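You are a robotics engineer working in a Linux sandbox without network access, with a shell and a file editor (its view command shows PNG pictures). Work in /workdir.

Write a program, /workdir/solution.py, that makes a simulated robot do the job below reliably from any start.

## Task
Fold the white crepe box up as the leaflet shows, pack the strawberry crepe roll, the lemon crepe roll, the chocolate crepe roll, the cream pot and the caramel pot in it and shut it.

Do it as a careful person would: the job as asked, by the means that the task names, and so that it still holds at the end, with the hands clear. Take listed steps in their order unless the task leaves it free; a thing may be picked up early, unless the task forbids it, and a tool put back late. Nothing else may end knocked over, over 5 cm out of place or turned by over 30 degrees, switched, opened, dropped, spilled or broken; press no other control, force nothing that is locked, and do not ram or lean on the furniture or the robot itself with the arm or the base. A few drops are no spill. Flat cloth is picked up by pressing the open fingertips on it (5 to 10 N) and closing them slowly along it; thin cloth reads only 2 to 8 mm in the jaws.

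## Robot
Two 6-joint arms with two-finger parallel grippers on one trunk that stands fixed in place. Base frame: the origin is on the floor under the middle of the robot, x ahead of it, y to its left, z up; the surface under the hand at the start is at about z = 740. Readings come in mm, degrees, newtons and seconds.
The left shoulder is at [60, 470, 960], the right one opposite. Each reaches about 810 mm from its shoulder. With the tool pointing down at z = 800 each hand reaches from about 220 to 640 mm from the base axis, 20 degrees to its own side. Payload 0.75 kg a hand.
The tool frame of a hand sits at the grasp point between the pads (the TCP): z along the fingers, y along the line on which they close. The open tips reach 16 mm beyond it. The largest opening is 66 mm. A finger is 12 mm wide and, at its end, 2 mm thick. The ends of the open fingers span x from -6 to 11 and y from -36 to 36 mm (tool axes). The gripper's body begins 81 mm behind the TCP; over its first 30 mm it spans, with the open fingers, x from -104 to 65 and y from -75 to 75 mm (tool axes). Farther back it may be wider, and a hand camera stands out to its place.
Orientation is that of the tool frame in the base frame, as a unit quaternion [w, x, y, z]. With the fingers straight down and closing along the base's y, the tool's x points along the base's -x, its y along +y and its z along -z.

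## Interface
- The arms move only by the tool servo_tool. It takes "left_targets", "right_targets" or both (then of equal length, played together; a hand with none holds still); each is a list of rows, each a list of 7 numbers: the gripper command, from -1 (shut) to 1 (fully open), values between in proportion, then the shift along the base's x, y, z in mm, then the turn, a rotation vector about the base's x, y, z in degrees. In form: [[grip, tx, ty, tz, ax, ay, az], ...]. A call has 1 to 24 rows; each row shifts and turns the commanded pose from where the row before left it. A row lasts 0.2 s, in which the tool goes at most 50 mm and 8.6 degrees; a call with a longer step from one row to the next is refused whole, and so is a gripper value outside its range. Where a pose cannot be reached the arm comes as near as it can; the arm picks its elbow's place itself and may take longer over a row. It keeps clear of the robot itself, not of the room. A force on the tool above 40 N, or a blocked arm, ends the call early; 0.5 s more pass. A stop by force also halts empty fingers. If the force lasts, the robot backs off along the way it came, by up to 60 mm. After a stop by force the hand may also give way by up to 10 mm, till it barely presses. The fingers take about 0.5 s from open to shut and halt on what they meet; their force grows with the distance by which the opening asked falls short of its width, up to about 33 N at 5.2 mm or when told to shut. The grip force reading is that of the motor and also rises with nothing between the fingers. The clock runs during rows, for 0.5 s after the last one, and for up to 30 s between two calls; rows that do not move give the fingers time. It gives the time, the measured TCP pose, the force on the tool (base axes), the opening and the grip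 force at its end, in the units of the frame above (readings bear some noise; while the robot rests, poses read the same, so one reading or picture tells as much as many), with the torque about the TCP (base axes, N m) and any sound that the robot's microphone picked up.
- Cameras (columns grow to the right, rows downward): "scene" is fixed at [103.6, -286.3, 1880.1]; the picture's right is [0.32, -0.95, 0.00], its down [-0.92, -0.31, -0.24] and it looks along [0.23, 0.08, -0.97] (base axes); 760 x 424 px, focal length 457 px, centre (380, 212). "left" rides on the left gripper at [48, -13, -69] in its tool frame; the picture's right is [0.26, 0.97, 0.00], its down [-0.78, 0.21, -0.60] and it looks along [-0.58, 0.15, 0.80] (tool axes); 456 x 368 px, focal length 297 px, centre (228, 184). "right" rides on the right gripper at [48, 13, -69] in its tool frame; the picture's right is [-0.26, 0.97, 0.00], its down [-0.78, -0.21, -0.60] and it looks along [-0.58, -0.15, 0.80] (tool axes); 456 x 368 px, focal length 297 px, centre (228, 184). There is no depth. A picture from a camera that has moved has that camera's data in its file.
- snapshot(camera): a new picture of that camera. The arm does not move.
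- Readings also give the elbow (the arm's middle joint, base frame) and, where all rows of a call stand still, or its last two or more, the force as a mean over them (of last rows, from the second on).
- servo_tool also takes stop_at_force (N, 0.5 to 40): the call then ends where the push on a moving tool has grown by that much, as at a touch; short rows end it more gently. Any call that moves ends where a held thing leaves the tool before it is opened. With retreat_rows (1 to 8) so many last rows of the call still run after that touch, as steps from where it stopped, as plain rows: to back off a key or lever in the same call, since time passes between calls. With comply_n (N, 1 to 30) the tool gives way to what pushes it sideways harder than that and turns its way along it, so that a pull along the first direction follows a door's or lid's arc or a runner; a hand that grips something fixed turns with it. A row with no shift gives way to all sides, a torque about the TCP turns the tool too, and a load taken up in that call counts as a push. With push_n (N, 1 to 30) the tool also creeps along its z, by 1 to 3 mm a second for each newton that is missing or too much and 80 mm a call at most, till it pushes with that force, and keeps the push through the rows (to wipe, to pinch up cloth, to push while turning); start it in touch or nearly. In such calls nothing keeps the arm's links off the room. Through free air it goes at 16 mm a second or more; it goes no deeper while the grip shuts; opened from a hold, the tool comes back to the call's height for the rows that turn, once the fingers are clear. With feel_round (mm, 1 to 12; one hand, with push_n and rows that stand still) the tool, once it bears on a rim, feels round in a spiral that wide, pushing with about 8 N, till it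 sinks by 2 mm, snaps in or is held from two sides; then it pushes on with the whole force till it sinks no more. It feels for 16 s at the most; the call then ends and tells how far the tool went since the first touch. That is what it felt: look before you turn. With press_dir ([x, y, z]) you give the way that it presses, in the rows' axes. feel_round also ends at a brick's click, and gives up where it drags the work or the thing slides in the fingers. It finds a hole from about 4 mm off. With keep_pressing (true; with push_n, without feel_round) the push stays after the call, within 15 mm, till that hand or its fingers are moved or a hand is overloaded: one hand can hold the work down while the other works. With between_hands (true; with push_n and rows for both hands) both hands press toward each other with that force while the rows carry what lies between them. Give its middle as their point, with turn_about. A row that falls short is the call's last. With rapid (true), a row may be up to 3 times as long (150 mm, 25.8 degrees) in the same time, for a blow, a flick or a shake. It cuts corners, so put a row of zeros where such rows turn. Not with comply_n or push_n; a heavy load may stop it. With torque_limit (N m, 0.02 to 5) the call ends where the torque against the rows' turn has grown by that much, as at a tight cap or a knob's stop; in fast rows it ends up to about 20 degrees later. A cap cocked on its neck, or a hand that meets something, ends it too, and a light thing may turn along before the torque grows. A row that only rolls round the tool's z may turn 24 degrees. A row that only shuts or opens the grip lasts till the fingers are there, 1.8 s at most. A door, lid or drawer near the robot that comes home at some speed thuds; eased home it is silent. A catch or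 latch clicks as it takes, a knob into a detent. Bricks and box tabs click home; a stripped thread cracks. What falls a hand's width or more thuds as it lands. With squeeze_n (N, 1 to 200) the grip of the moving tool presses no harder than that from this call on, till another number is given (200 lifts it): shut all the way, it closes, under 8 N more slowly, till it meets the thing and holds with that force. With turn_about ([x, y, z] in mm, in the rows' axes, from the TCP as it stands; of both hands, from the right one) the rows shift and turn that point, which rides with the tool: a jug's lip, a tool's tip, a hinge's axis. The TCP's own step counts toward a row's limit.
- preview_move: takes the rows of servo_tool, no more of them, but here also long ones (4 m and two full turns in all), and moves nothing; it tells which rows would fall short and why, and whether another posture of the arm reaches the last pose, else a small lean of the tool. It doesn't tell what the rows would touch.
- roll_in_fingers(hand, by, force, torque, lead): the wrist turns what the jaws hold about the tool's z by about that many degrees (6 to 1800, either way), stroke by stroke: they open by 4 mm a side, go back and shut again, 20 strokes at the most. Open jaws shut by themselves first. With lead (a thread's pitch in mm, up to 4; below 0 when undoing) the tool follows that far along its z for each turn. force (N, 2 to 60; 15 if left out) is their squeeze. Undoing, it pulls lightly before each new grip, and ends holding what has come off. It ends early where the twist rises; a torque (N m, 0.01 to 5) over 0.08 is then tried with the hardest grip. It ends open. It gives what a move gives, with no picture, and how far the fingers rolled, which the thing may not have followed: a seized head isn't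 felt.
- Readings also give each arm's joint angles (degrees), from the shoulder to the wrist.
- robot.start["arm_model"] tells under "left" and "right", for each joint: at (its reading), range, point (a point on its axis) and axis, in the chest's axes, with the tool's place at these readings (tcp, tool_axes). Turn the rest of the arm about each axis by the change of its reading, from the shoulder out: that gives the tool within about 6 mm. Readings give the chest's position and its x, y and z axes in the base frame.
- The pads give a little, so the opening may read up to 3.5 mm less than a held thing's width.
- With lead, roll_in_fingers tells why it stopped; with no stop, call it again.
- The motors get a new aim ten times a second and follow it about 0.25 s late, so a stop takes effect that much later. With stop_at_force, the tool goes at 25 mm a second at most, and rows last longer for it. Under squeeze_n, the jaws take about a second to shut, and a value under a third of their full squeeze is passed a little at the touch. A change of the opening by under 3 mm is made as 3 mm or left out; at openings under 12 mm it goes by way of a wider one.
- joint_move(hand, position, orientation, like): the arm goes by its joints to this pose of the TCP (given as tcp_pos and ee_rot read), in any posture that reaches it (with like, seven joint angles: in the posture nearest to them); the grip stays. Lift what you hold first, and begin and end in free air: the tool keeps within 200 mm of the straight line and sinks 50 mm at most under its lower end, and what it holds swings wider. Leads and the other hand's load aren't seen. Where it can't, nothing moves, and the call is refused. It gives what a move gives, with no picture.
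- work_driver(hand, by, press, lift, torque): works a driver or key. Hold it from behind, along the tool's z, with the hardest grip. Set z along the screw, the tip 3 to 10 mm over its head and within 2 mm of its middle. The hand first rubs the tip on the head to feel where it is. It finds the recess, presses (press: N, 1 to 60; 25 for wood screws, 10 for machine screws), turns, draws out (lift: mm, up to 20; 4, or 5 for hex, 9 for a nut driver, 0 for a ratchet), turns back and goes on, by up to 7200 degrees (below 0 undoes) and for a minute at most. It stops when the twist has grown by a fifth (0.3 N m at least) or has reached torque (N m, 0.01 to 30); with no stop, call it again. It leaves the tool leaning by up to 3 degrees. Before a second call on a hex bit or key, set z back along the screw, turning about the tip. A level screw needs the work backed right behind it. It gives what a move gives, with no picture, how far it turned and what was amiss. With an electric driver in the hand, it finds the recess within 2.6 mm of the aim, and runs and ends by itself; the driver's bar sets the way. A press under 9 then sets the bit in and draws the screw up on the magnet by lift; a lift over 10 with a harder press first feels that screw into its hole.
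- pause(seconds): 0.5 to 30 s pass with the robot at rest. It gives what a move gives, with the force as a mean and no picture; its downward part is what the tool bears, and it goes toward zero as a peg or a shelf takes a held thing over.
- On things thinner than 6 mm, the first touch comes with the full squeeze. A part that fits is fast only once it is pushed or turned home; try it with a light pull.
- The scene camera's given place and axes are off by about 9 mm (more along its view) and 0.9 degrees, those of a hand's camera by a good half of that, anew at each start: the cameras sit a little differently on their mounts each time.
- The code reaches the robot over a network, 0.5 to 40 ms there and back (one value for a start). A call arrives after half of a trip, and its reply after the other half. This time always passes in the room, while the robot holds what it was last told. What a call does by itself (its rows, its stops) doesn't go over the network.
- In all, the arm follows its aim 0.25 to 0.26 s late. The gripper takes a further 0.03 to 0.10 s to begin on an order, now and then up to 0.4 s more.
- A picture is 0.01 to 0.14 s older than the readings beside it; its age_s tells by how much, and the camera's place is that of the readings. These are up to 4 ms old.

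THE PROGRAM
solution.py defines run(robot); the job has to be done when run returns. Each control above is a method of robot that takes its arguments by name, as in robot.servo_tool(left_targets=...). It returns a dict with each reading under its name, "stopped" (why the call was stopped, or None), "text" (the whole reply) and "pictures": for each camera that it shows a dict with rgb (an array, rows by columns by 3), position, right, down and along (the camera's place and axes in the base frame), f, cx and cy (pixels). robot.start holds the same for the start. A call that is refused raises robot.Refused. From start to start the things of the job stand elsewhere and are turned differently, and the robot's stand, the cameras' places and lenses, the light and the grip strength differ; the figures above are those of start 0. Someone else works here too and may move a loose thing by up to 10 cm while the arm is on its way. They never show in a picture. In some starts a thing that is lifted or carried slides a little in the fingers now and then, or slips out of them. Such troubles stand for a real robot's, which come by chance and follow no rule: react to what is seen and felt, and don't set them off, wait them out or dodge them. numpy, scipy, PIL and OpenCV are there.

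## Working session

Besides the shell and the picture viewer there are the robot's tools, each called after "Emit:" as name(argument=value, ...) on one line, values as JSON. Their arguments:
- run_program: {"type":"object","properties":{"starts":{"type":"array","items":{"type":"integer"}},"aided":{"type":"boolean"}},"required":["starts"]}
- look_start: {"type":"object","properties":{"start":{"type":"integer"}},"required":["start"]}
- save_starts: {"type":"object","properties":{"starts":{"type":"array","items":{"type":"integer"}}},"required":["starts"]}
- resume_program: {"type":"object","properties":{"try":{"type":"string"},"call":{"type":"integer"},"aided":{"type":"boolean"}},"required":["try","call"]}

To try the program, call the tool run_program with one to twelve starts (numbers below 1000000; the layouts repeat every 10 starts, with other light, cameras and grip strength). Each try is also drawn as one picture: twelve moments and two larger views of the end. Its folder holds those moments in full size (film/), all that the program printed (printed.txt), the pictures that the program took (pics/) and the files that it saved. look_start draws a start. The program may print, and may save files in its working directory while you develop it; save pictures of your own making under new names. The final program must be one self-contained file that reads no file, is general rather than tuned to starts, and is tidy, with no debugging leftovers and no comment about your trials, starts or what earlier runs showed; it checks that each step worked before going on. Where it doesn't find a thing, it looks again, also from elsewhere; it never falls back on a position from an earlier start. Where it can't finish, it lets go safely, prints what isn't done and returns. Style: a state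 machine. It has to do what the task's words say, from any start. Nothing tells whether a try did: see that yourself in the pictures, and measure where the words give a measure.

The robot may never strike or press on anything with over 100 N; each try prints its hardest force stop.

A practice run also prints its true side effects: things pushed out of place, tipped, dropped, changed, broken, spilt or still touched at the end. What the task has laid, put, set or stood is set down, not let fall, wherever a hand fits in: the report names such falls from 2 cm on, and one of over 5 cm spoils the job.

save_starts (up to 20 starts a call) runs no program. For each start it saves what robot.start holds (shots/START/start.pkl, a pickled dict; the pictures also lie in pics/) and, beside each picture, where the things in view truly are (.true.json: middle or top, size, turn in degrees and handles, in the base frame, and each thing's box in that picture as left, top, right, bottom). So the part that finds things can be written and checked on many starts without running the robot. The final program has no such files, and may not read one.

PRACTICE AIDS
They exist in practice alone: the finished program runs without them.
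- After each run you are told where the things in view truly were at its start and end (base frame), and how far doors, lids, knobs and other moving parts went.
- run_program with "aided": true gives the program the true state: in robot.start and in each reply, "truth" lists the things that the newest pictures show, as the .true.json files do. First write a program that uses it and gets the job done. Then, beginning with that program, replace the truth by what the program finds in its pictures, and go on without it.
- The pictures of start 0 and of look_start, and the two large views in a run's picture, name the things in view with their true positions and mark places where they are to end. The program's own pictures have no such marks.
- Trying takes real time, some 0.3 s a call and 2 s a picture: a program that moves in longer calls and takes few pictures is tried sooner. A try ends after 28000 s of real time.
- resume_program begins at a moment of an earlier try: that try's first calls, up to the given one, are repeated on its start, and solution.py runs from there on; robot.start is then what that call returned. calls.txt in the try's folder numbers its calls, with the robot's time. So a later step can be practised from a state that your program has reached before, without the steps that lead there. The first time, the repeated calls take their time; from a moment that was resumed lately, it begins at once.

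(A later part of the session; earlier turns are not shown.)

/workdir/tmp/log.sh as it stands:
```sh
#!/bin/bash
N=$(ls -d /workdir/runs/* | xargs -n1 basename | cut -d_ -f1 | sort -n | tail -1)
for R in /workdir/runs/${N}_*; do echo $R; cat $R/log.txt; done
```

Emit:
resume_program(try="040_start0", call=39, aided=true)

```text
start 0: the program ran to its end; ended at 73 s after 17 calls; force stops 0; side effects: none; picture: runs/042_start0/film.png
truly, at the start (base frame, mm): white crepe box middle [397.0, 154.0, 741.0], turned 178.0 degrees; strawberry crepe roll middle [451.0, 466.0, 750.0], turned -32.0 degrees; white crepe box inside top [397.0, 152.0, 743.0], turned 178.0 degrees; lemon crepe roll middle [654.0, 356.0, 750.0], turned -144.0 degrees; chocolate crepe roll middle [624.0, -430.0, 750.0], turned -144.0 degrees; cream pot middle [348.0, -395.0, 750.0], turned -99.0 degrees; caramel pot middle [328.0, -513.0, 750.0], turned -80.0 degrees; white crepe box right lid wing middle [271.0, -107.0, 741.0], turned to 0.0 degrees (shut 90.0, open 0.0); white crepe box lid middle [389.0, -107.0, 741.0], turned to 0.0 degrees (shut 90.0, open 0.0); white crepe box lid flap middle [385.0, -231.0, 741.0], turned to 0.0 degrees (shut 90.0, open 0.0); white crepe box right side middle [269.0, 158.0, 741.0], turned to 0.0 degrees (shut 90.0, open 0.0); white crepe box right front ear middle [273.0, 290.0, 741.0], turned to -0.0 degrees (shut 90.0, open 0.0); white crepe box front wall middle [401.0, 287.0, 741.0], turned to -0.0 degrees (shut 90.0, open 0.0); white crepe box right back ear middle [265.0, 25.0, 741.0], turned to 0.0 degrees (shut 90.0, open 0.0); white crepe box back wall middle [393.0, 21.0, 741.0], turned to -0.0 degrees (shut 90.0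, open 0.0); white crepe box left lid wing middle [507.0, -115.0, 741.0], turned to 0.0 degrees (shut 90.0, open 0.0)
truly, at the end (base frame, mm): white crepe box middle [384.0, 103.0, 741.0], turned -179.0 degrees; strawberry crepe roll middle [451.0, 466.0, 750.0], turned -32.0 degrees; white crepe box inside top [384.0, 102.0, 743.0], turned -179.0 degrees; lemon crepe roll middle [654.0, 356.0, 750.0], turned -144.0 degrees; chocolate crepe roll middle [624.0, -430.0, 750.0], turned -144.0 degrees; cream pot middle [348.0, -395.0, 750.0], turned -99.0 degrees; caramel pot middle [328.0, -513.0, 750.0], turned -80.0 degrees; white crepe box right side middle [256.0, 101.0, 742.0], turned to 0.1 degrees (shut 90.0, open 0.0); white crepe box front wall middle [382.0, 237.0, 742.0], turned to 0.1 degrees (shut 90.0, open 0.0); white crepe box wall top middle [381.0, 267.0, 742.0], turned to -0.0 degrees (shut 90.0, open 0.0); white crepe box inner wall middle [381.0, 296.0, 742.0], turned to -0.0 degrees (shut 90.0, open 0.0); white crepe box right back ear middle [259.0, -32.0, 742.0], turned to 0.0 degrees (shut 90.0, open 0.0); white crepe box back wall middle [387.0, -30.0, 741.0], turned to -0.0 degrees (shut 90.0, open 0.0); white crepe box left front ear middle [510.0, 238.0, 743.0], turned to 0.0 degrees (shut 90.0, open 0.0); white crepe box left side middle [513.0, 106.0, 743.0], turned to 2.8 degrees (shut 90.0, open 0.0); white crepe box lid flap middle [392.0, -281.0, 742.0], turned to 0.1 degrees (shut 90.0, open 0.0)
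truly, parts that move: white crepe box right lid wing turns from 90 (shut) to 0 (open) degrees: 0 at the start, 0 to 0.1 on the way, 0.1 at the end; white crepe box lid turns from 90 (shut) to 0 (open) degrees: 0 at the start, 0 to 0 on the way, 0 at the end; white crepe box lid flap turns from 90 (shut) to 0 (open) degrees: 0 at the start, 0 to 0.1 on the way, 0.1 at the end; white crepe box right side turns from 90 (shut) to 0 (open) degrees: 0 at the start, 0 to 0.1 on the way, 0.1 at the end; white crepe box right front ear turns from 90 (shut) to 0 (open) degrees: -0 at the start, -0 to 0.1 on the way, 0 at the end; white crepe box front wall turns from 90 (shut) to 0 (open) degrees: -0 at the start, -0 to 0.2 on the way, 0.1 at the end; white crepe box right back ear turns from 90 (shut) to 0 (open) degrees: 0 at the start, 0 to 0 on the way, 0 at the end; white crepe box back wall turns from 90 (shut) to 0 (open) degrees: -0 at the start, -0 to -0 on the way, -0 at the end
ABORTED
```

```bash
cd /workdir; bash tmp/log.sh | grep -v look
```

```text
/workdir/runs/042_start0
sF 1 (14, 2.6, 4, 0) F [10.9 -5.3 15.3] op-gap -2.5 tips z 742.7 740.2
  4:4.3(-0.3,12,-2.5)  8:8.3(-0.3,12,-2.5)  12:12.6(-0.4,12,-2.5)  15:16.0(-0.7,13,-2.9)  18:2.8(-10.4,0,-18.9)
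!! 56 ["left hand out of reach, approached as far as the arm can: row 5 (row 5: the arm would meet the robot's body; short by 5.0 mm and 0.0 degrees)"]
Traceback (most recent call last):
  File "/workdir/dev/harness.py", line 48, in run
    try: f(robot)
         ~^^^^^^^
  File "solution.py", line 7, in run
    trial(j,L,('side',NEAR),70,52.9,9,3.2,6); j.park(L)
    ~~~~~^^^^^^^^^^^^^^^^^^^^^^^^^^^^^^^^^^^
  File "/workdir/dev/exp_slip.py", line 15, in trial
    r.move({arm: at(0, W, 9)}, speed=15); r.settle(arm); push=-press*EZ
    ~~~~~~^^^^^^^^^^^^^^^^^^^^^^^^^^^^^^
  File "/workdir/src/b_arm.py", line 212, in move
    self.play({arm: path + path[-1:] * hold for arm, path in steps.items()}, **options)
    ~~~~~~~~~^^^^^^^^^^^^^^^^^^^^^^^^^^^^^^^^^^^^^^^^^^^^^^^^^^^^^^^^^^^^^^^^^^^^^^^^^^
  File "/workdir/src/b_arm.py", line 191, in play
    raise Trouble(f"the move was stopped: {reply['stopped'] or 'out of reach'}")
core.Trouble: the move was stopped: out of reach
```

```bash
cd /workdir; ls; wc -l src/* dev/*.py; cat src/a_base.py src/b_arm.py
```

```text
dev
pics
runs
shots
solution.py
src
start0
tmp
   91 src/a_base.py
  255 src/b_arm.py
  141 src/c_box.py
  206 src/d_sight.py
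  115 src/f_cell.py
   90 src/g_fold.py
   15 dev/core.py
   40 dev/exp_cycle.py
   24 dev/exp_pinch.py
   25 dev/exp_slip.py
   33 dev/exp_trials.py
   65 dev/fit0.py
   25 dev/fit1.py
   55 dev/harness.py
  235 dev/lib.py
    5 dev/load.py
   20 dev/vis.py
 1440 total
"""Fold a roll-end box up from its flat blank, pack it and shut it, with two arms.

Lengths are in mm, angles in degrees and forces in N.  The program works in a frame in which the
blank's lid lies to the robot's right; if it lies to the left, readings and orders are mirrored.
"""
from collections import namedtuple

import cv2
import numpy as np
from scipy.spatial import ConvexHull
from scipy.spatial.transform import Rotation

TABLE = 740.0
EX, EY, EZ = np.eye(3)
ZERO = np.zeros(3)


class Trouble(Exception):
    """A step did not go as planned."""


# ---------------------------------------------------------------------------------- geometry

def vec(*values):
    return np.array(values, float)


def norm(v):
    return float(np.linalg.norm(v))


def unit(v):
    return np.asarray(v, float) / norm(v)


def sin(angle):
    return np.sin(np.radians(angle))


def cos(angle):
    return np.cos(np.radians(angle))


def atan2(y, x):
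    return np.degrees(np.arctan2(y, x))


def wrap(angle):
    return (angle + 180) % 360 - 180


def turn(rotation_vector):
    return cv2.Rodrigues(np.radians(np.asarray(rotation_vector, float)))[0]


def turn_vector(matrix):
    return Rotation.from_matrix(matrix).as_rotvec(degrees=True)


def tool_axes(along, closing):
    """The tool's orientation with its fingers along one direction and closing along another."""
    z = unit(along)
    y = unit(closing - z * (z @ closing))
    return np.column_stack([np.cross(y, z), y, z])


class Solid:
    """A convex body, given by its corners."""

    def __init__(self, corners):
        self.corners = np.array(corners, float)
        planes = np.unique(ConvexHull(self.corners).equations.round(5), axis=0)
        self.normals, self.offsets = planes[:, :3], planes[:, 3]

    @classmethod
    def block(cls, xs, ys, zs):
        return cls([(x, y, z) for x in xs for y in ys for z in zs])

    def distance(self, points):
        """How far each point lies outside (less than the true distance near corners)."""
        return (points @ self.normals.T + self.offsets).max(-1)

    def hides(self, eye, points, margin=0.0):
        """Whether the body lies between the eye and each point."""
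        start = self.normals @ eye + self.offsets - margin
        rate = (points - eye) @ self.normals.T
        with np.errstate(divide='ignore', invalid='ignore'):
            at = -start / rate
        enter = np.where(rate < 0, at, 0).max(1)
        leave = np.where(rate >= 0, at, 1).min(1)
        return np.maximum(enter, 0) < np.minimum(leave, 1)
# -------------------------------------------------------------------------------------- arms

OPEN = 66.0
TIP = vec(2.5, 0, 16)                       # the middle of the shut fingertips, in tool axes
DOWN = np.diag([-1.0, 1.0, -1.0])
JOINT_LOW = vec(-175, -102, 4, -172, 12, -172)
JOINT_HIGH = vec(175, 68, 176, 172, 124, 172)
PLAY = vec(.15, .68, .42, .2, .22, .2)      # how far friction keeps each joint behind its aim
SAG = vec(0, .16, .17, 1.0, .1, .3)         # how far each joint gives to gravity, per N m
GIVE = vec(.8, .21, .21, .8, .35, 2.0)      # how far it gives to a load on the tool, per N m

BODY = [Solid.block((-24, 24), (-75, 75), (-125, -81)),
        Solid.block((38, 68), (-35, 35), (-95, -58)),
        Solid.block((-104, -24), (-45, 45), (-145, -92)),
        Solid.block((-35, 35), (-35, 35), (-200, -125))]
FINGER = Solid([(TIP[0] + x * half, y, z) for x in (-1, 1)
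                for z, half, thick in ((16, 6, 2), (-39, 23, 20), (-62, 30, 20), (-81, 30, 20))
                for y in (0, thick)])

Way = namedtuple('Way', 'p R grip push', defaults=(None, None))
Way.__doc__ = """A pose of the TCP, with the opening and the force to exert there."""


def way(place, axes, point=TIP, grip=None, push=None):
    """The Way that puts a point of the tool at a place."""
    return Way(place - axes @ point, axes, grip, push)


def finger_tip(side, opening=OPEN):
    """The inner edge of the tip of the finger on the tool's +y or -y side."""
    return TIP + vec(0, side * opening / 2, 0)


class Arm:
    """One arm: its kinematics, its errors and what it was last told."""

    def __init__(self, name):
        self.name = name
        self.side = 1 if name == 'left' else -1
        self.shoulder = vec(60, 470 * self.side, 960)
        self.offset = np.zeros(6)       # true less read joint angles
        self.mount = np.zeros(6)        # shift and turn of the camera on its mount
        self.trim = np.zeros(6)         # learnt share of the joints' lag
        self.sense = np.zeros(6)        # which way each joint last moved
        self.read = self.aim = self.order = None
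        self.force = ZERO
        self.opening = self.grip = OPEN
        self.push = ZERO

    def chain(self, q):
        """The TCP's place and axes, and a point on and the direction of each joint's axis."""
        roll = -self.side * EZ
        links = ((ZERO, roll), (ZERO, EY), (vec(59.5, 0, 300), EY),
                 (300 * EZ, roll), (ZERO, EY), (ZERO, roll))
        p, R, points, axes = self.shoulder, np.eye(3), [], []
        for (shift, axis), angle in zip(links, q):
            p = p + R @ shift
            points.append(p)
            axes.append(R @ axis)
            R = R @ turn(axis * angle)
        return p + 199.8 * R[:, 2], R, np.array(points), np.array(axes)

    def joints(self, p, R):
        """The joint angles for a pose of the TCP, or None if it is too far away."""
        wrist = p - 199.8 * R[:, 2] - self.shoulder
        upper, skew = np.hypot(59.5, 300), atan2(59.5, 300)
        c = (wrist @ wrist - upper ** 2 - 300 ** 2) / (600 * upper)
        if abs(c) > 1:
            return None
        bend = np.degrees(np.arccos(c))
        waist = atan2(wrist[1], wrist[0])
        lift = atan2(norm(wrist[:2]), wrist[2]) - atan2(300 * sin(bend), upper + 300 * c) - skew
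        M = (turn(waist * EZ) @ turn((lift + bend + skew) * EY)).T @ R
        s = -self.side
        return vec(s * waist, lift, bend + skew, s * atan2(M[1, 2], M[0, 2]),
                   atan2(norm(M[:2, 2]), M[2, 2]), s * atan2(M[2, 1], -M[2, 0]))

    def reach(self, target):
        """The joint angles for a Way, or None if the arm can't take it with room to spare."""
        q = self.joints(target.p, target.R)
        if q is None or q[2] < 28 or np.any(q < JOINT_LOW) or np.any(q > JOINT_HIGH):
            return None
        return q

    def pose(self):
        """Where the TCP truly is."""
        return Way(*self.chain(self.read + self.offset)[:2])

    def aimed(self):
        """Where the TCP is meant to be."""
        return Way(*self.chain(self.aim)[:2])

    def place(self, point=TIP):
        p, R = self.pose()[:2]
        return p + R @ point

    def lag(self, q, push):
        """How far the joints stay behind their orders at these angles."""
        p, R, points, axes = self.chain(q)
        elbow, wrist = points[2], points[3]
        moment = GIVE * np.sum(np.cross(axes, p - points) * push, 1) / 1000
        for last, mass, middle in ((2, .8, (self.shoulder + elbow) / 2), (3, .7, (elbow + wrist) / 2),
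                                   (6, .8, wrist + R @ vec(-10, 0, 100))):
            moment[:last] += (SAG * np.cross(axes, middle - points)[:, 2])[:last] * mass * 9.81e-3
        return moment + PLAY * self.sense + self.trim

    def row(self, q, grip, push):
        """The servo row that brings the joints to these true angles."""
        self.sense = np.clip(self.sense + (q - self.aim) / .08, -1, 1)
        self.aim, self.grip, self.push = q, grip, push
        p, R = self.chain(q - self.offset + self.lag(q, push))[:2]
        (p0, R0), self.order = self.order, (p, R)
        return [np.clip(2 * grip / OPEN - 1, -1, 1), *(p - p0), *turn_vector(R @ R0.T)]

    def solids(self, q=None, opening=None):
        """The arm's bodies, each as (solid, origin, axes)."""
        p, R, points, _ = self.chain(self.read + self.offset if q is None else q)
        half = (self.opening if opening is None else opening) / 2
        parts = [(body, p, R) for body in BODY]
        parts += [(FINGER, p + R[:, 1] * s * half, R * vec(1, s, 1)) for s in (1, -1)]
        for a, b in ((points[0], points[2]), (points[2], points[3])):
            parts.append((LINK, a, tool_axes(b - a, np.cross(b - a, EZ) + 1e-6 * EY)))
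        return parts


LINK = Solid.block((-45, 45), (-45, 45), (-40, 335))


class Robot:
    """The two arms, moved in true coordinates, and the cameras."""

    def __init__(self, link):
        self.link = link
        self.mirrored = False
        self.left, self.right = self.arms = Arm('left'), Arm('right')
        self.heard = []
        self.take(link.start)
        for arm in self.arms:
            self.restart(arm)
            arm.order = (arm.order[0] + vec(1, 0, 8), DOWN)

    def outer(self, name):
        """What the robot calls this hand or camera."""
        return {'left': 'right', 'right': 'left'}.get(name, name) if self.mirrored else name

    def flip(self):
        return vec(1, -1 if self.mirrored else 1, 1)

    def mirror(self):
        """Swap left and right in all that follows."""
        self.mirrored = not self.mirrored
        self.left, self.right = self.arms = self.right, self.left
        m = vec(1, -1, 1)
        for arm, name in zip(self.arms, ('left', 'right')):
            arm.name, arm.side, arm.shoulder = name, -arm.side, arm.shoulder * m
            arm.order = (arm.order[0] * m, arm.order[1] * np.outer(m, m))

    def take(self, reply):
        m = self.flip()
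        for arm in self.arms:
            name = self.outer(arm.name)
            w, x, y, z = reply[name + '_ee_rot']
            R = Rotation.from_quat([x, y, z, w]).as_matrix() * np.outer(m, m)
            q = arm.joints(np.array(reply[name + '_tcp_pos']) * m, R)
            arm.read = np.delete(reply[name + '_joint angles'], 2) if q is None else q
            arm.opening = reply[name + '_opening']
            arm.force = np.array(reply[name + '_force']) * m
        self.time = reply['t']

    @staticmethod
    def restart(arm):
        """After a stop the orders go on from where the arm stands."""
        arm.aim, arm.order, arm.push = arm.read + arm.offset, arm.chain(arm.read)[:2], ZERO

    def play(self, steps, **options):
        """Send each arm through its list of (joint angles, opening, push)."""
        m = self.flip()
        signs = np.r_[1, m, m * m[1]]
        count = max(map(len, steps.values()))
        for first in range(0, count, 24):
            rows = {self.outer(arm.name) + '_targets':
                    [(signs * arm.row(*path[min(i, len(path) - 1)])).tolist()
                     for i in range(first, min(count, first + 24))] for arm, path in steps.items()}
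            reply = self.link.servo_tool(**rows, **options)
            self.take(reply)
            self.heard += [str(reply[key]) for key in reply if 'sound' in key or 'heard' in key]
            short = any('reach' in key for key in reply)
            if reply['stopped'] or short:
                for arm in steps:
                    self.restart(arm)
                raise Trouble(f"the move was stopped: {reply['stopped'] or 'out of reach'}")

    def move(self, paths, speed=26.0, spin=5.5, hold=0, **options):
        """Move the arms in straight lines through their Ways, which they pass together."""
        paths = {arm: [path] if isinstance(path, Way) else path for arm, path in paths.items()}
        now = {arm: arm.aimed()._replace(grip=arm.grip, push=arm.push) for arm in paths}
        steps = {arm: [] for arm in paths}
        for i in range(max(map(len, paths.values()))):
            legs, count = {}, 1
            for arm, path in paths.items():
                a, b = now[arm], path[min(i, len(path) - 1)]
                b = Way(b.p, b.R, a.grip if b.grip is None else b.grip, ZERO if b.push is None else b.push)
                swing = turn_vector(b.R @ a.R.T)
                count = max(count, int(np.ceil(max(norm(b.p - a.p) / speed, norm(swing) / spin) - 1e-3)))
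                legs[arm], now[arm] = (a, b, swing), b
            for arm, (a, b, swing) in legs.items():
                for t in np.arange(1, count + 1) / count:
                    q = arm.reach(Way(a.p + (b.p - a.p) * t, turn(swing * t) @ a.R))
                    if q is None:
                        raise Trouble(f'the {self.outer(arm.name)} arm does not reach {b.p.round()}')
                    steps[arm].append((q, a.grip + (b.grip - a.grip) * t, a.push + (b.push - a.push) * t))
        self.play({arm: path + path[-1:] * hold for arm, path in steps.items()}, **options)

    def swing(self, targets):
        """Move the arms through free air, each joint evenly."""
        steps = {}
        for arm, target in targets.items():
            end = arm.reach(target)
            if end is None:
                raise Trouble(f'the {self.outer(arm.name)} arm does not reach {target.p.round()}')
            probe = [arm.chain(q) for q in np.linspace(arm.aim, end, 11)]
            pace = max(max(norm(a[0] - b[0]) / 34, norm(turn_vector(a[1] @ b[1].T)) / 6.8)
                       for a, b in zip(probe, probe[1:]))
            grip = arm.grip if target.grip is None else target.grip
            steps[arm] = [(q, grip, ZERO) for q in np.linspace(arm.aim, end, int(10 * pace) + 2)[1:]]
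        self.play(steps)

    def settle(self, *arms, within=0.7):
        """Correct what the arms, in free air, still are off their aims."""
        for _ in range(2):
            off = [arm for arm in arms if norm(arm.pose().p - arm.aimed().p) > within]
            if not off:
                break
            for arm in off:
                error = arm.aim - arm.read - arm.offset
                arm.trim += np.where(np.abs(arm.sense) > .9, error, 0)
                arm.sense = np.where(np.abs(error) > .04, np.sign(error), arm.sense)
            self.play({arm: [(arm.aim, arm.grip, ZERO)] for arm in off})

    def set_grip(self, arm, opening, rows=3, **options):
        self.play({arm: [(arm.aim, opening, arm.push)] * rows}, **options)

    def wait(self, seconds):
        self.take(self.link.pause(seconds=seconds))

    def picture(self, camera):
        """A new picture, as (pixels, focal length, centre, camera place, camera axes)."""
        name = self.outer(camera)
        shot = self.link.snapshot(camera=name)['pictures'][name]
        m = self.flip()
        rgb, centre = np.asarray(shot['rgb']), vec(shot['cx'], shot['cy'])
        axes = np.column_stack([shot['right'], shot['down'], shot['along']]) * m[:, None]
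        if self.mirrored:
            rgb, centre[0], axes[:, 0] = rgb[:, ::-1].copy(), rgb.shape[1] - centre[0], -axes[:, 0]
        return rgb, shot['f'], centre - .5, np.array(shot['position']) * m, axes
```

```bash
cd /workdir; cat src/c_box.py src/f_cell.py src/g_fold.py
```

```text
# --------------------------------------------------------------------------------------- box

CARD = 3.2          # thickness of the card
NEAR, FAR = -1, 1   # the box's two sides, as the robot sees them


def both_halves(half):
    return half + [(-x, y) for x, y in reversed(half)]


class Panel:
    """One flat part of the blank.  The blank's x runs across it, its y toward the front wall."""

    def __init__(self, parent, hinge, outward, outline):
        self.parent = parent
        self.hinge, self.outward = vec(*hinge, 0), vec(*outward, 0)
        self.outline = np.array([(x, y, 0) for x, y in outline], float)
        self.solid = Solid([p + EZ * z for p in self.outline for z in (-CARD / 2, CARD / 2)])


def make_panels():
    panels = {
        'base': Panel(None, (0, 0), (0, 0), both_halves([(101.6, -106.5), (101.6, 106.5)])),
        'front': Panel('base', (0, 106.5), (0, 1), both_halves([(102.7, 106.5), (102.7, 159.7)])),
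        'rim': Panel('front', (0, 159.7), (0, 1), both_halves([(98.2, 159.7), (98.2, 166.3)])),
        'inner': Panel('rim', (0, 166.3), (0, 1), both_halves(
            [(98, 166.3), (95.7, 216.6), (72.5, 216.6), (72.5, 219.7), (39.5, 219.7), (39.5, 216.6)])),
        'back': Panel('base', (0, -106.5), (0, -1), both_halves([(101.3, -106.5), (101.3, -159.8)])),
        'lid': Panel('back', (0, -159.8), (0, -1), both_halves([(97.2, -159.8), (97.2, -362.6)])),
        'flap': Panel('lid', (0, -362.6), (0, -1), both_halves([(92, -362.6), (80.5, -407)]))}
    ear = [(104.3, 103.1), (152.7, 103.1), (152.7, 142), (142.5, 162.2), (104.3, 162.2)]
    wing = [(97.2, 165.3), (105.6, 168), (112.2, 172), (119.8, 180), (125.6, 188), (132.4, 200),
            (140.6, 217), (140.6, 338), (97.2, 355.5)]
    for s in (NEAR, FAR):
        panels['side', s] = Panel('base', (101.6 * s, 0), (s, 0), [
            (x * s, y) for x, y in ((101.6, -103.1), (154.5, -103.1), (154.5, 103.1), (101.6, 103.1))])
        for name, end in (('front ear', 1), ('back ear', -1)):
            panels[name, s] = Panel(('side', s), (128.5 * s, 103.1 * end), (0, end),
                                    [(x * s, y * end) for x, y in ear])
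        panels['wing', s] = Panel('lid', (97.2 * s, -260), (s, 0), [(x * s, -y) for x, y in wing])
    return panels


PANELS = make_panels()
NAMES = list(PANELS)
INDEX = {name: i for i, name in enumerate(NAMES)}


def lineage(name):
    return [] if name is None else [name] + lineage(PANELS[name].parent)


# CARRIES[i, j]: turning panel i about its hinge moves panel j.
CARRIES = np.array([[a in lineage(b) for b in NAMES] for a in NAMES])


def cut_edges(step=5.0):
    """Points along the card's cut edges: panel, place, outward normal and gap to the next panel."""
    lines = []
    for name, panel in PANELS.items():
        middle = panel.outline.mean(0)
        for a, b in zip(panel.outline, np.roll(panel.outline, -1, 0)):
            normal = unit(np.cross(b - a, EZ))
            lines.append((name, a, b, normal * np.sign(normal @ (a - middle))))
    for s in (NEAR, FAR):
        for y, normal in ((97.5, EY), (101.7, -EY)):
            lines.append(('base', vec(38 * s, y, 0), vec(74 * s, y, 0), normal))
    found = []
    for name, a, b, normal in lines:
        count = int(norm(b - a) / step)
        for p in (a + (b - a) * (i + .5) / count for i in range(count)):
            if all(panel.solid.distance(p + normal * .5) > 0
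                   for other, panel in PANELS.items() if other != name):
                found.append((INDEX[name], p, normal))
    return [np.array(column) for column in zip(*found)]


EDGE_PANEL, EDGE_POINT, EDGE_NORMAL = cut_edges()
Hinge = namedtuple('Hinge', 'origin out up axis')
Hinge.__doc__ = """A crease: its middle, and its panel's direction and inner face's normal."""


class Box:
    """Where the box stands and how far each of its creases is folded."""

    def __init__(self, x=0.0, y=0.0, yaw=0.0):
        self.pose = vec(x, y, TABLE + CARD / 2, 0, 0, yaw)     # place, tilts about x and y, yaw
        self.angles = np.zeros(len(NAMES))

    def __getitem__(self, name):
        return self.angles[INDEX[name]]

    def __setitem__(self, name, angle):
        self.angles[INDEX[name]] = angle

    def folded(self, angles):
        """A copy with some creases at other angles."""
        box = Box()
        box.pose, box.angles = self.pose.copy(), self.angles.copy()
        for name, angle in angles.items():
            box[name] = angle
        return box

    @property
    def axes(self):
        return turn([*self.pose[3:5], 0]) @ turn(self.pose[5] * EZ)

    def frames(self):
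        """For each panel the (shift, rotation) that takes the flat blank's points to their places."""
        frames = {'base': (self.pose[:3].copy(), self.axes)}
        for name, panel in PANELS.items():
            if panel.parent:
                shift, R = frames[panel.parent]
                own = R @ turn(np.cross(panel.outward, EZ) * self[name])
                frames[name] = (shift + (R - own) @ panel.hinge, own)
        return frames

    def point(self, name, x, y, z=0.0):
        """Where a point of the flat blank is, z over the middle of this panel's card."""
        shift, R = self.frames()[name]
        return shift + R @ vec(x, y, z)

    def at(self, x, y, height=0.0):
        """A place in the base's axes, at a height over the table."""
        return self.point('base', x, y, height - CARD / 2)

    def hinge(self, name, angle=None):
        shift, R = (self if angle is None else self.folded({name: angle})).frames()[name]
        out, up = R @ PANELS[name].outward, R[:, 2]
        return Hinge(shift + R @ PANELS[name].hinge, out, up, np.cross(out, up))

    def solids(self):
        return [(PANELS[name].solid, *frame) for name, frame in self.frames().items()]

    def edges(self, eye):
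        """The outline of the faces that are turned to the eye: points, normals and directions."""
        shifts, turns = (np.array(a)[EDGE_PANEL] for a in zip(*self.frames().values()))
        points = shifts + np.einsum('nij,nj->ni', turns, EDGE_POINT)
        normals, faces = np.einsum('nij,nj->ni', turns, EDGE_NORMAL), turns[:, :, 2]
        toward = np.sign(np.sum((eye - points) * faces, 1))[:, None]
        return points + faces * toward * CARD / 2, normals, np.cross(normals, faces)
# ---------------------------------------------------------------------------- the work place

STILL = 0.01        # the spread of something that is taken as known


def leaning(arm, away, outward, closing):
    """Tool axes with the hand leaning away from the robot and out to its own side."""
    lean = vec(np.tan(np.radians(away)), np.tan(np.radians(outward)) * arm.side, 1)
    return tool_axes(-lean, closing)


class Cell:
    """The robot with what it knows of the box, and the moves that all steps share."""

    def __init__(self, link):
        self.robot = Robot(link)
        self.box = Box(400, 0)
        self.scene_error = np.zeros(6)

    @property
    def left(self):
        return self.robot.left

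    @property
    def right(self):
        return self.robot.right

    def view(self, camera):
        return View(self.robot, getattr(camera, 'name', camera), self.scene_error)

    def park(self, *arms):
        """Take the hands up and out of the scene camera's view."""
        self.robot.swing({arm: Way(vec(330, 400 * arm.side, 1000), DOWN, OPEN) for arm in arms or self.robot.arms})

    def find_blank(self):
        view = self.view('scene')
        self.box, score = search(view, Box(400, 0), range(-90, 270, 3), np.arange(270, 600, 8), np.arange(-260, 260, 8))
        fit([view], self.box, [(self.box.pose, self.box.pose.copy(), vec(20, 20, STILL, STILL, STILL, 5))])
        if view.support(self.box).mean() < .6:
            raise Trouble('the flat box is not to be seen')
        return view

    def calibrate(self, scene):
        """Learn the joints' and cameras' errors from pictures of the flat blank."""
        box, views = self.box, [scene]

        def adjust(spans):
            unknowns = [(box.pose, vec(0, 0, TABLE + CARD / 2, 0, 0, 0), vec(1e4, 1e4, STILL, STILL, STILL, 1e4)),
                        (self.scene_error, 0, vec(9, 9, 12, .8, .8, .8))]
            for arm in self.robot.arms:
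                unknowns += [(arm.offset, 0, vec(1.2, .6, .6, 2.5, 2, 2.5)), (arm.mount, 0, vec(6, 6, 6, .45, .45, .45))]
            fit(views, box, unknowns + [(view.slack, 0, vec(.7, .7, .7, .15, .15, .15)) for view in views[1:]], spans)

        poses = ((400, 200, 930, 0, 0, 0), (400, 170, 880, 0, 0, 73), (330, 200, 850, 0, 45, 0), (450, 150, 850, -20, 25, 0),
                 (480, 250, 860, -40, 10, -90), (400, 250, 880, 0, 0, -90), (330, 250, 860, 40, 10, -90))
        for x, y, z, away, outward, roll in poses:
            self.robot.swing({arm: Way(vec(x, y * arm.side, z), leaning(arm, away, outward, turn(EZ * roll * arm.side) @ EY))
                              for arm in self.robot.arms})
            self.robot.wait(.5)
            before = [arm.offset.copy() for arm in self.robot.arms]
            for arm in self.robot.arms:
                view = self.view(arm)
                align(view, box)
                fit([view], box, [(view.slack, 0, vec(10, 10, 10, 3, 3, 3))], (12, 8, 5, 3))
                support = view.support(box)
                if len(support) > 25 and support.mean() > .75:
                    views.append(view)
                    adjust((4, 3))
            for arm, offset in zip(self.robot.arms, before):
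                arm.aim = arm.aim + arm.offset - offset
        return views

    def scan(self, views, name, angles):
        """Set a crease to the one of these angles that the views bear out best."""
        panels = CARRIES[INDEX[name]]
        scores = [sum(np.sum(view.support(self.box.folded({name: angle}), panels) - .45) for view in views)
                  for angle in angles]
        self.box[name] = angles[int(np.argmax(scores))]

    def look(self, *cameras, unsure=None, shift=5.0):
        """Bring the box up to date.  unsure gives the range of each crease whose angle is not known."""
        views, box, unsure = [self.view(camera) for camera in cameras], self.box, unsure or {}
        spreads = np.where(np.abs(box.angles) > 1, 3.0, STILL)
        pose = (box.pose, box.pose.copy(), vec(shift, shift, STILL, STILL, STILL, shift / 3))
        slack = [(view.slack, 0, vec(.4, .4, .4, .1, .1, .1)) for view in views]
        fit(views, box, [pose] + slack, (20, 10, 5))
        for name, (low, high) in unsure.items():
            self.scan(views, name, np.arange(low, high + .1, 1.5))
            spreads[INDEX[name]] = 10
        self.doubt = fit(views, box, [pose, (box.angles, box.angles.copy(), spreads)] + slack, (6, 4, 2.5))[1]
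        return views

    def rise(self, *arms, by=60, grip=None):
        self.robot.move({arm: Way(arm.aimed().p + EZ * by, arm.aimed().R, grip) for arm in arms})

    def drag(self, x, y, yaw, spots):
        """Slide the box to a pose, with a fingertip of each hand pressing on a (panel, x, y) of it."""
        start, goal = self.box.pose.copy(), vec(x, y, *self.box.pose[2:5], yaw)

        def ways(t, height, push=None):
            box = self.box.folded({})
            box.pose = start + (goal - start) * t
            return {arm: way(box.point(*spot, CARD / 2 + height), leaning(arm, -5, 20, EY), grip=0, push=push)
                    for arm, spot in spots.items()}

        self.robot.swing(ways(0, 90))
        self.robot.move(ways(0, 12))
        self.robot.move(ways(0, -2, -8 * EZ), speed=5)
        path = [ways(t, -2) for t in np.linspace(0, 1, 6)]
        pushes = {arm: 4 * unit(path[-1][arm].p - path[0][arm].p) - 8 * EZ for arm in spots}
        self.robot.move({arm: [step[arm]._replace(push=pushes[arm]) for step in path[1:]] for arm in spots}, speed=8)
        moved = np.mean([arm.pose().p - arm.aimed().p for arm in spots], 0)
        self.robot.move({arm: Way(arm.pose().p + EZ * 4, arm.aimed().R) for arm in spots}, speed=4)
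        self.rise(*spots, by=90, grip=OPEN)
        self.box.pose = goal + np.r_[moved[:2], 0, 0, 0, 0]
# ----------------------------------------------------------------------------------- folding

def lasting(bend):
    """The fold that a fresh crease keeps after it has been bent this far."""
    return max(0.0, .58 * (bend - 15.5))


class Folder(Cell):
    """The ways of folding one crease."""

    def flip_for(self, arm, ways):
        """Which finger (+1 or -1) to use so that the arm reaches ways(finger) with the least wrist roll."""
        rolls = {}
        for flip in (1, -1):
            joints = [arm.reach(target) for target in ways(flip)]
            if all(q is not None for q in joints):
                rolls[flip] = max(abs(q[5]) for q in joints)
        if not rolls:
            raise Trouble('the box is out of reach')
        return min(rolls, key=rolls.get)

    def pinch(self, arm, name, along, width, squeeze=24, roll=55, press=17):
        """Raise a low panel: one fingertip holds its crease down, the other takes its edge round."""
        robot, start = self.robot, self.box[name]
        inset, gap = 4.0, 4 + width * cos(start)
        wide = min(OPEN, gap + 9)

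        def at(flip, lean, opening=gap, height=-1.0, grip=None, push=None):
            flat = self.box.hinge(name, 0)
            foot = flat.origin + flat.axis * along - flat.out * inset + flat.up * (CARD / 2 + height)
            axes = turn(flat.axis * (lean - 2.6)) @ tool_axes(-flat.up, flat.out * flip)
            return way(foot, axes, finger_tip(-flip, opening), grip, push)

        flip = self.flip_for(arm, lambda flip: [at(flip, 0), at(flip, roll), at(flip, 0, height=90)])
        above = lambda: at(flip, 0, wide, 70 + width * sin(start) / 2, wide)
        robot.swing({arm: above()})
        self.look(arm, shift=3)
        robot.move({arm: at(flip, 0, wide, 9)}, speed=15)
        robot.settle(arm)
        push = -press * EZ
        robot.move({arm: at(flip, 0, wide, push=push)}, speed=3)
        robot.move({arm: at(flip, 0, grip=gap - 14, push=push)}, hold=3, squeeze_n=12)
        held = arm.opening
        self.note(arm, name, 'squeezed')
        robot.move({arm: [at(flip, lean, held, push=push) for lean in (4, 8)]}, squeeze_n=14)
        self.note(arm, name, '8')
        robot.move({arm: [at(flip, lean, held - lean / 15, push=push) for lean in np.arange(13, roll + .1, 4.2)]},
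                   squeeze_n=squeeze)
        self.note(arm, name, 'rolled')
        back = max(0, lasting(start + roll) - start + 4)
        robot.move({arm: [at(flip, lean, held - 3, push=push / 2) for lean in np.linspace(roll, back, 8)[1:]]})
        robot.move({arm: at(flip, back, OPEN, 2, OPEN)}, hold=1, squeeze_n=200)
        robot.move({arm: [at(flip, back / 2, OPEN, 25), above()]})
        self.look(arm, unsure={name: (start - 3, lasting(start + roll) + 12)})

    def crease(self, arm, name, along, width, bend=144, seconds=20):
        """Take a raised panel by its faces, bend it well over and hold it there."""
        robot, start = self.robot, self.box[name]
        depth = min(width * sin(start) - 1, width - 20)

        def at(flip, angle, height=0.0, wide=0.0, grip=None, push=None):
            hinge, flat = self.box.hinge(name, angle), self.box.hinge(name, 0)
            axes = turn(flat.axis * max(0, angle - 90)) @ tool_axes(-flat.up, flat.out * flip)
            edge = hinge.origin + hinge.axis * along + hinge.out * width - hinge.up * CARD / 2
            slant = min(angle, 90)
            opening = depth * cos(slant) / sin(slant) + CARD / sin(slant)
            point = TIP + vec(0, flip * opening / 2, -depth)
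            return way(edge + flat.up * height, axes, point, opening + wide if grip is None else grip, push)

        flip = self.flip_for(arm, lambda flip: [at(flip, start), at(flip, bend), at(flip, start, 90)])
        robot.swing({arm: at(flip, start, 85, 16)})
        self.look(arm, shift=3)
        robot.move({arm: at(flip, start, 25, 16)}, speed=15)
        robot.settle(arm)
        robot.move({arm: at(flip, start, 1, 16)}, speed=6)
        self.note(arm, name, 'down')
        robot.move({arm: [at(flip, angle, 0, -7, push=-8 * EZ) for angle in np.linspace(start, 90, 12)]}, hold=1, squeeze_n=200)
        self.note(arm, name, 'closed')
        robot.move({arm: [at(flip, angle, grip=0, push=-np.interp(angle, (90, bend), (8, 15)) * EZ)
                          for angle in np.linspace(90, bend, 13)[1:]]})
        self.note(arm, name, 'bent')
        robot.wait(seconds)
        self.note(arm, name, 'held')
        robot.move({arm: [at(flip, angle, grip=0, push=-6 * EZ) for angle in np.linspace(bend, 90, 11)[1:]]})
        robot.move({arm: at(flip, 90, grip=36)}, hold=2)
        robot.move({arm: at(flip, 90, 90, grip=36)})
        self.look(arm, unsure={name: (start, 100)})

    def note(self, arm, name, tag):
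        pass
```

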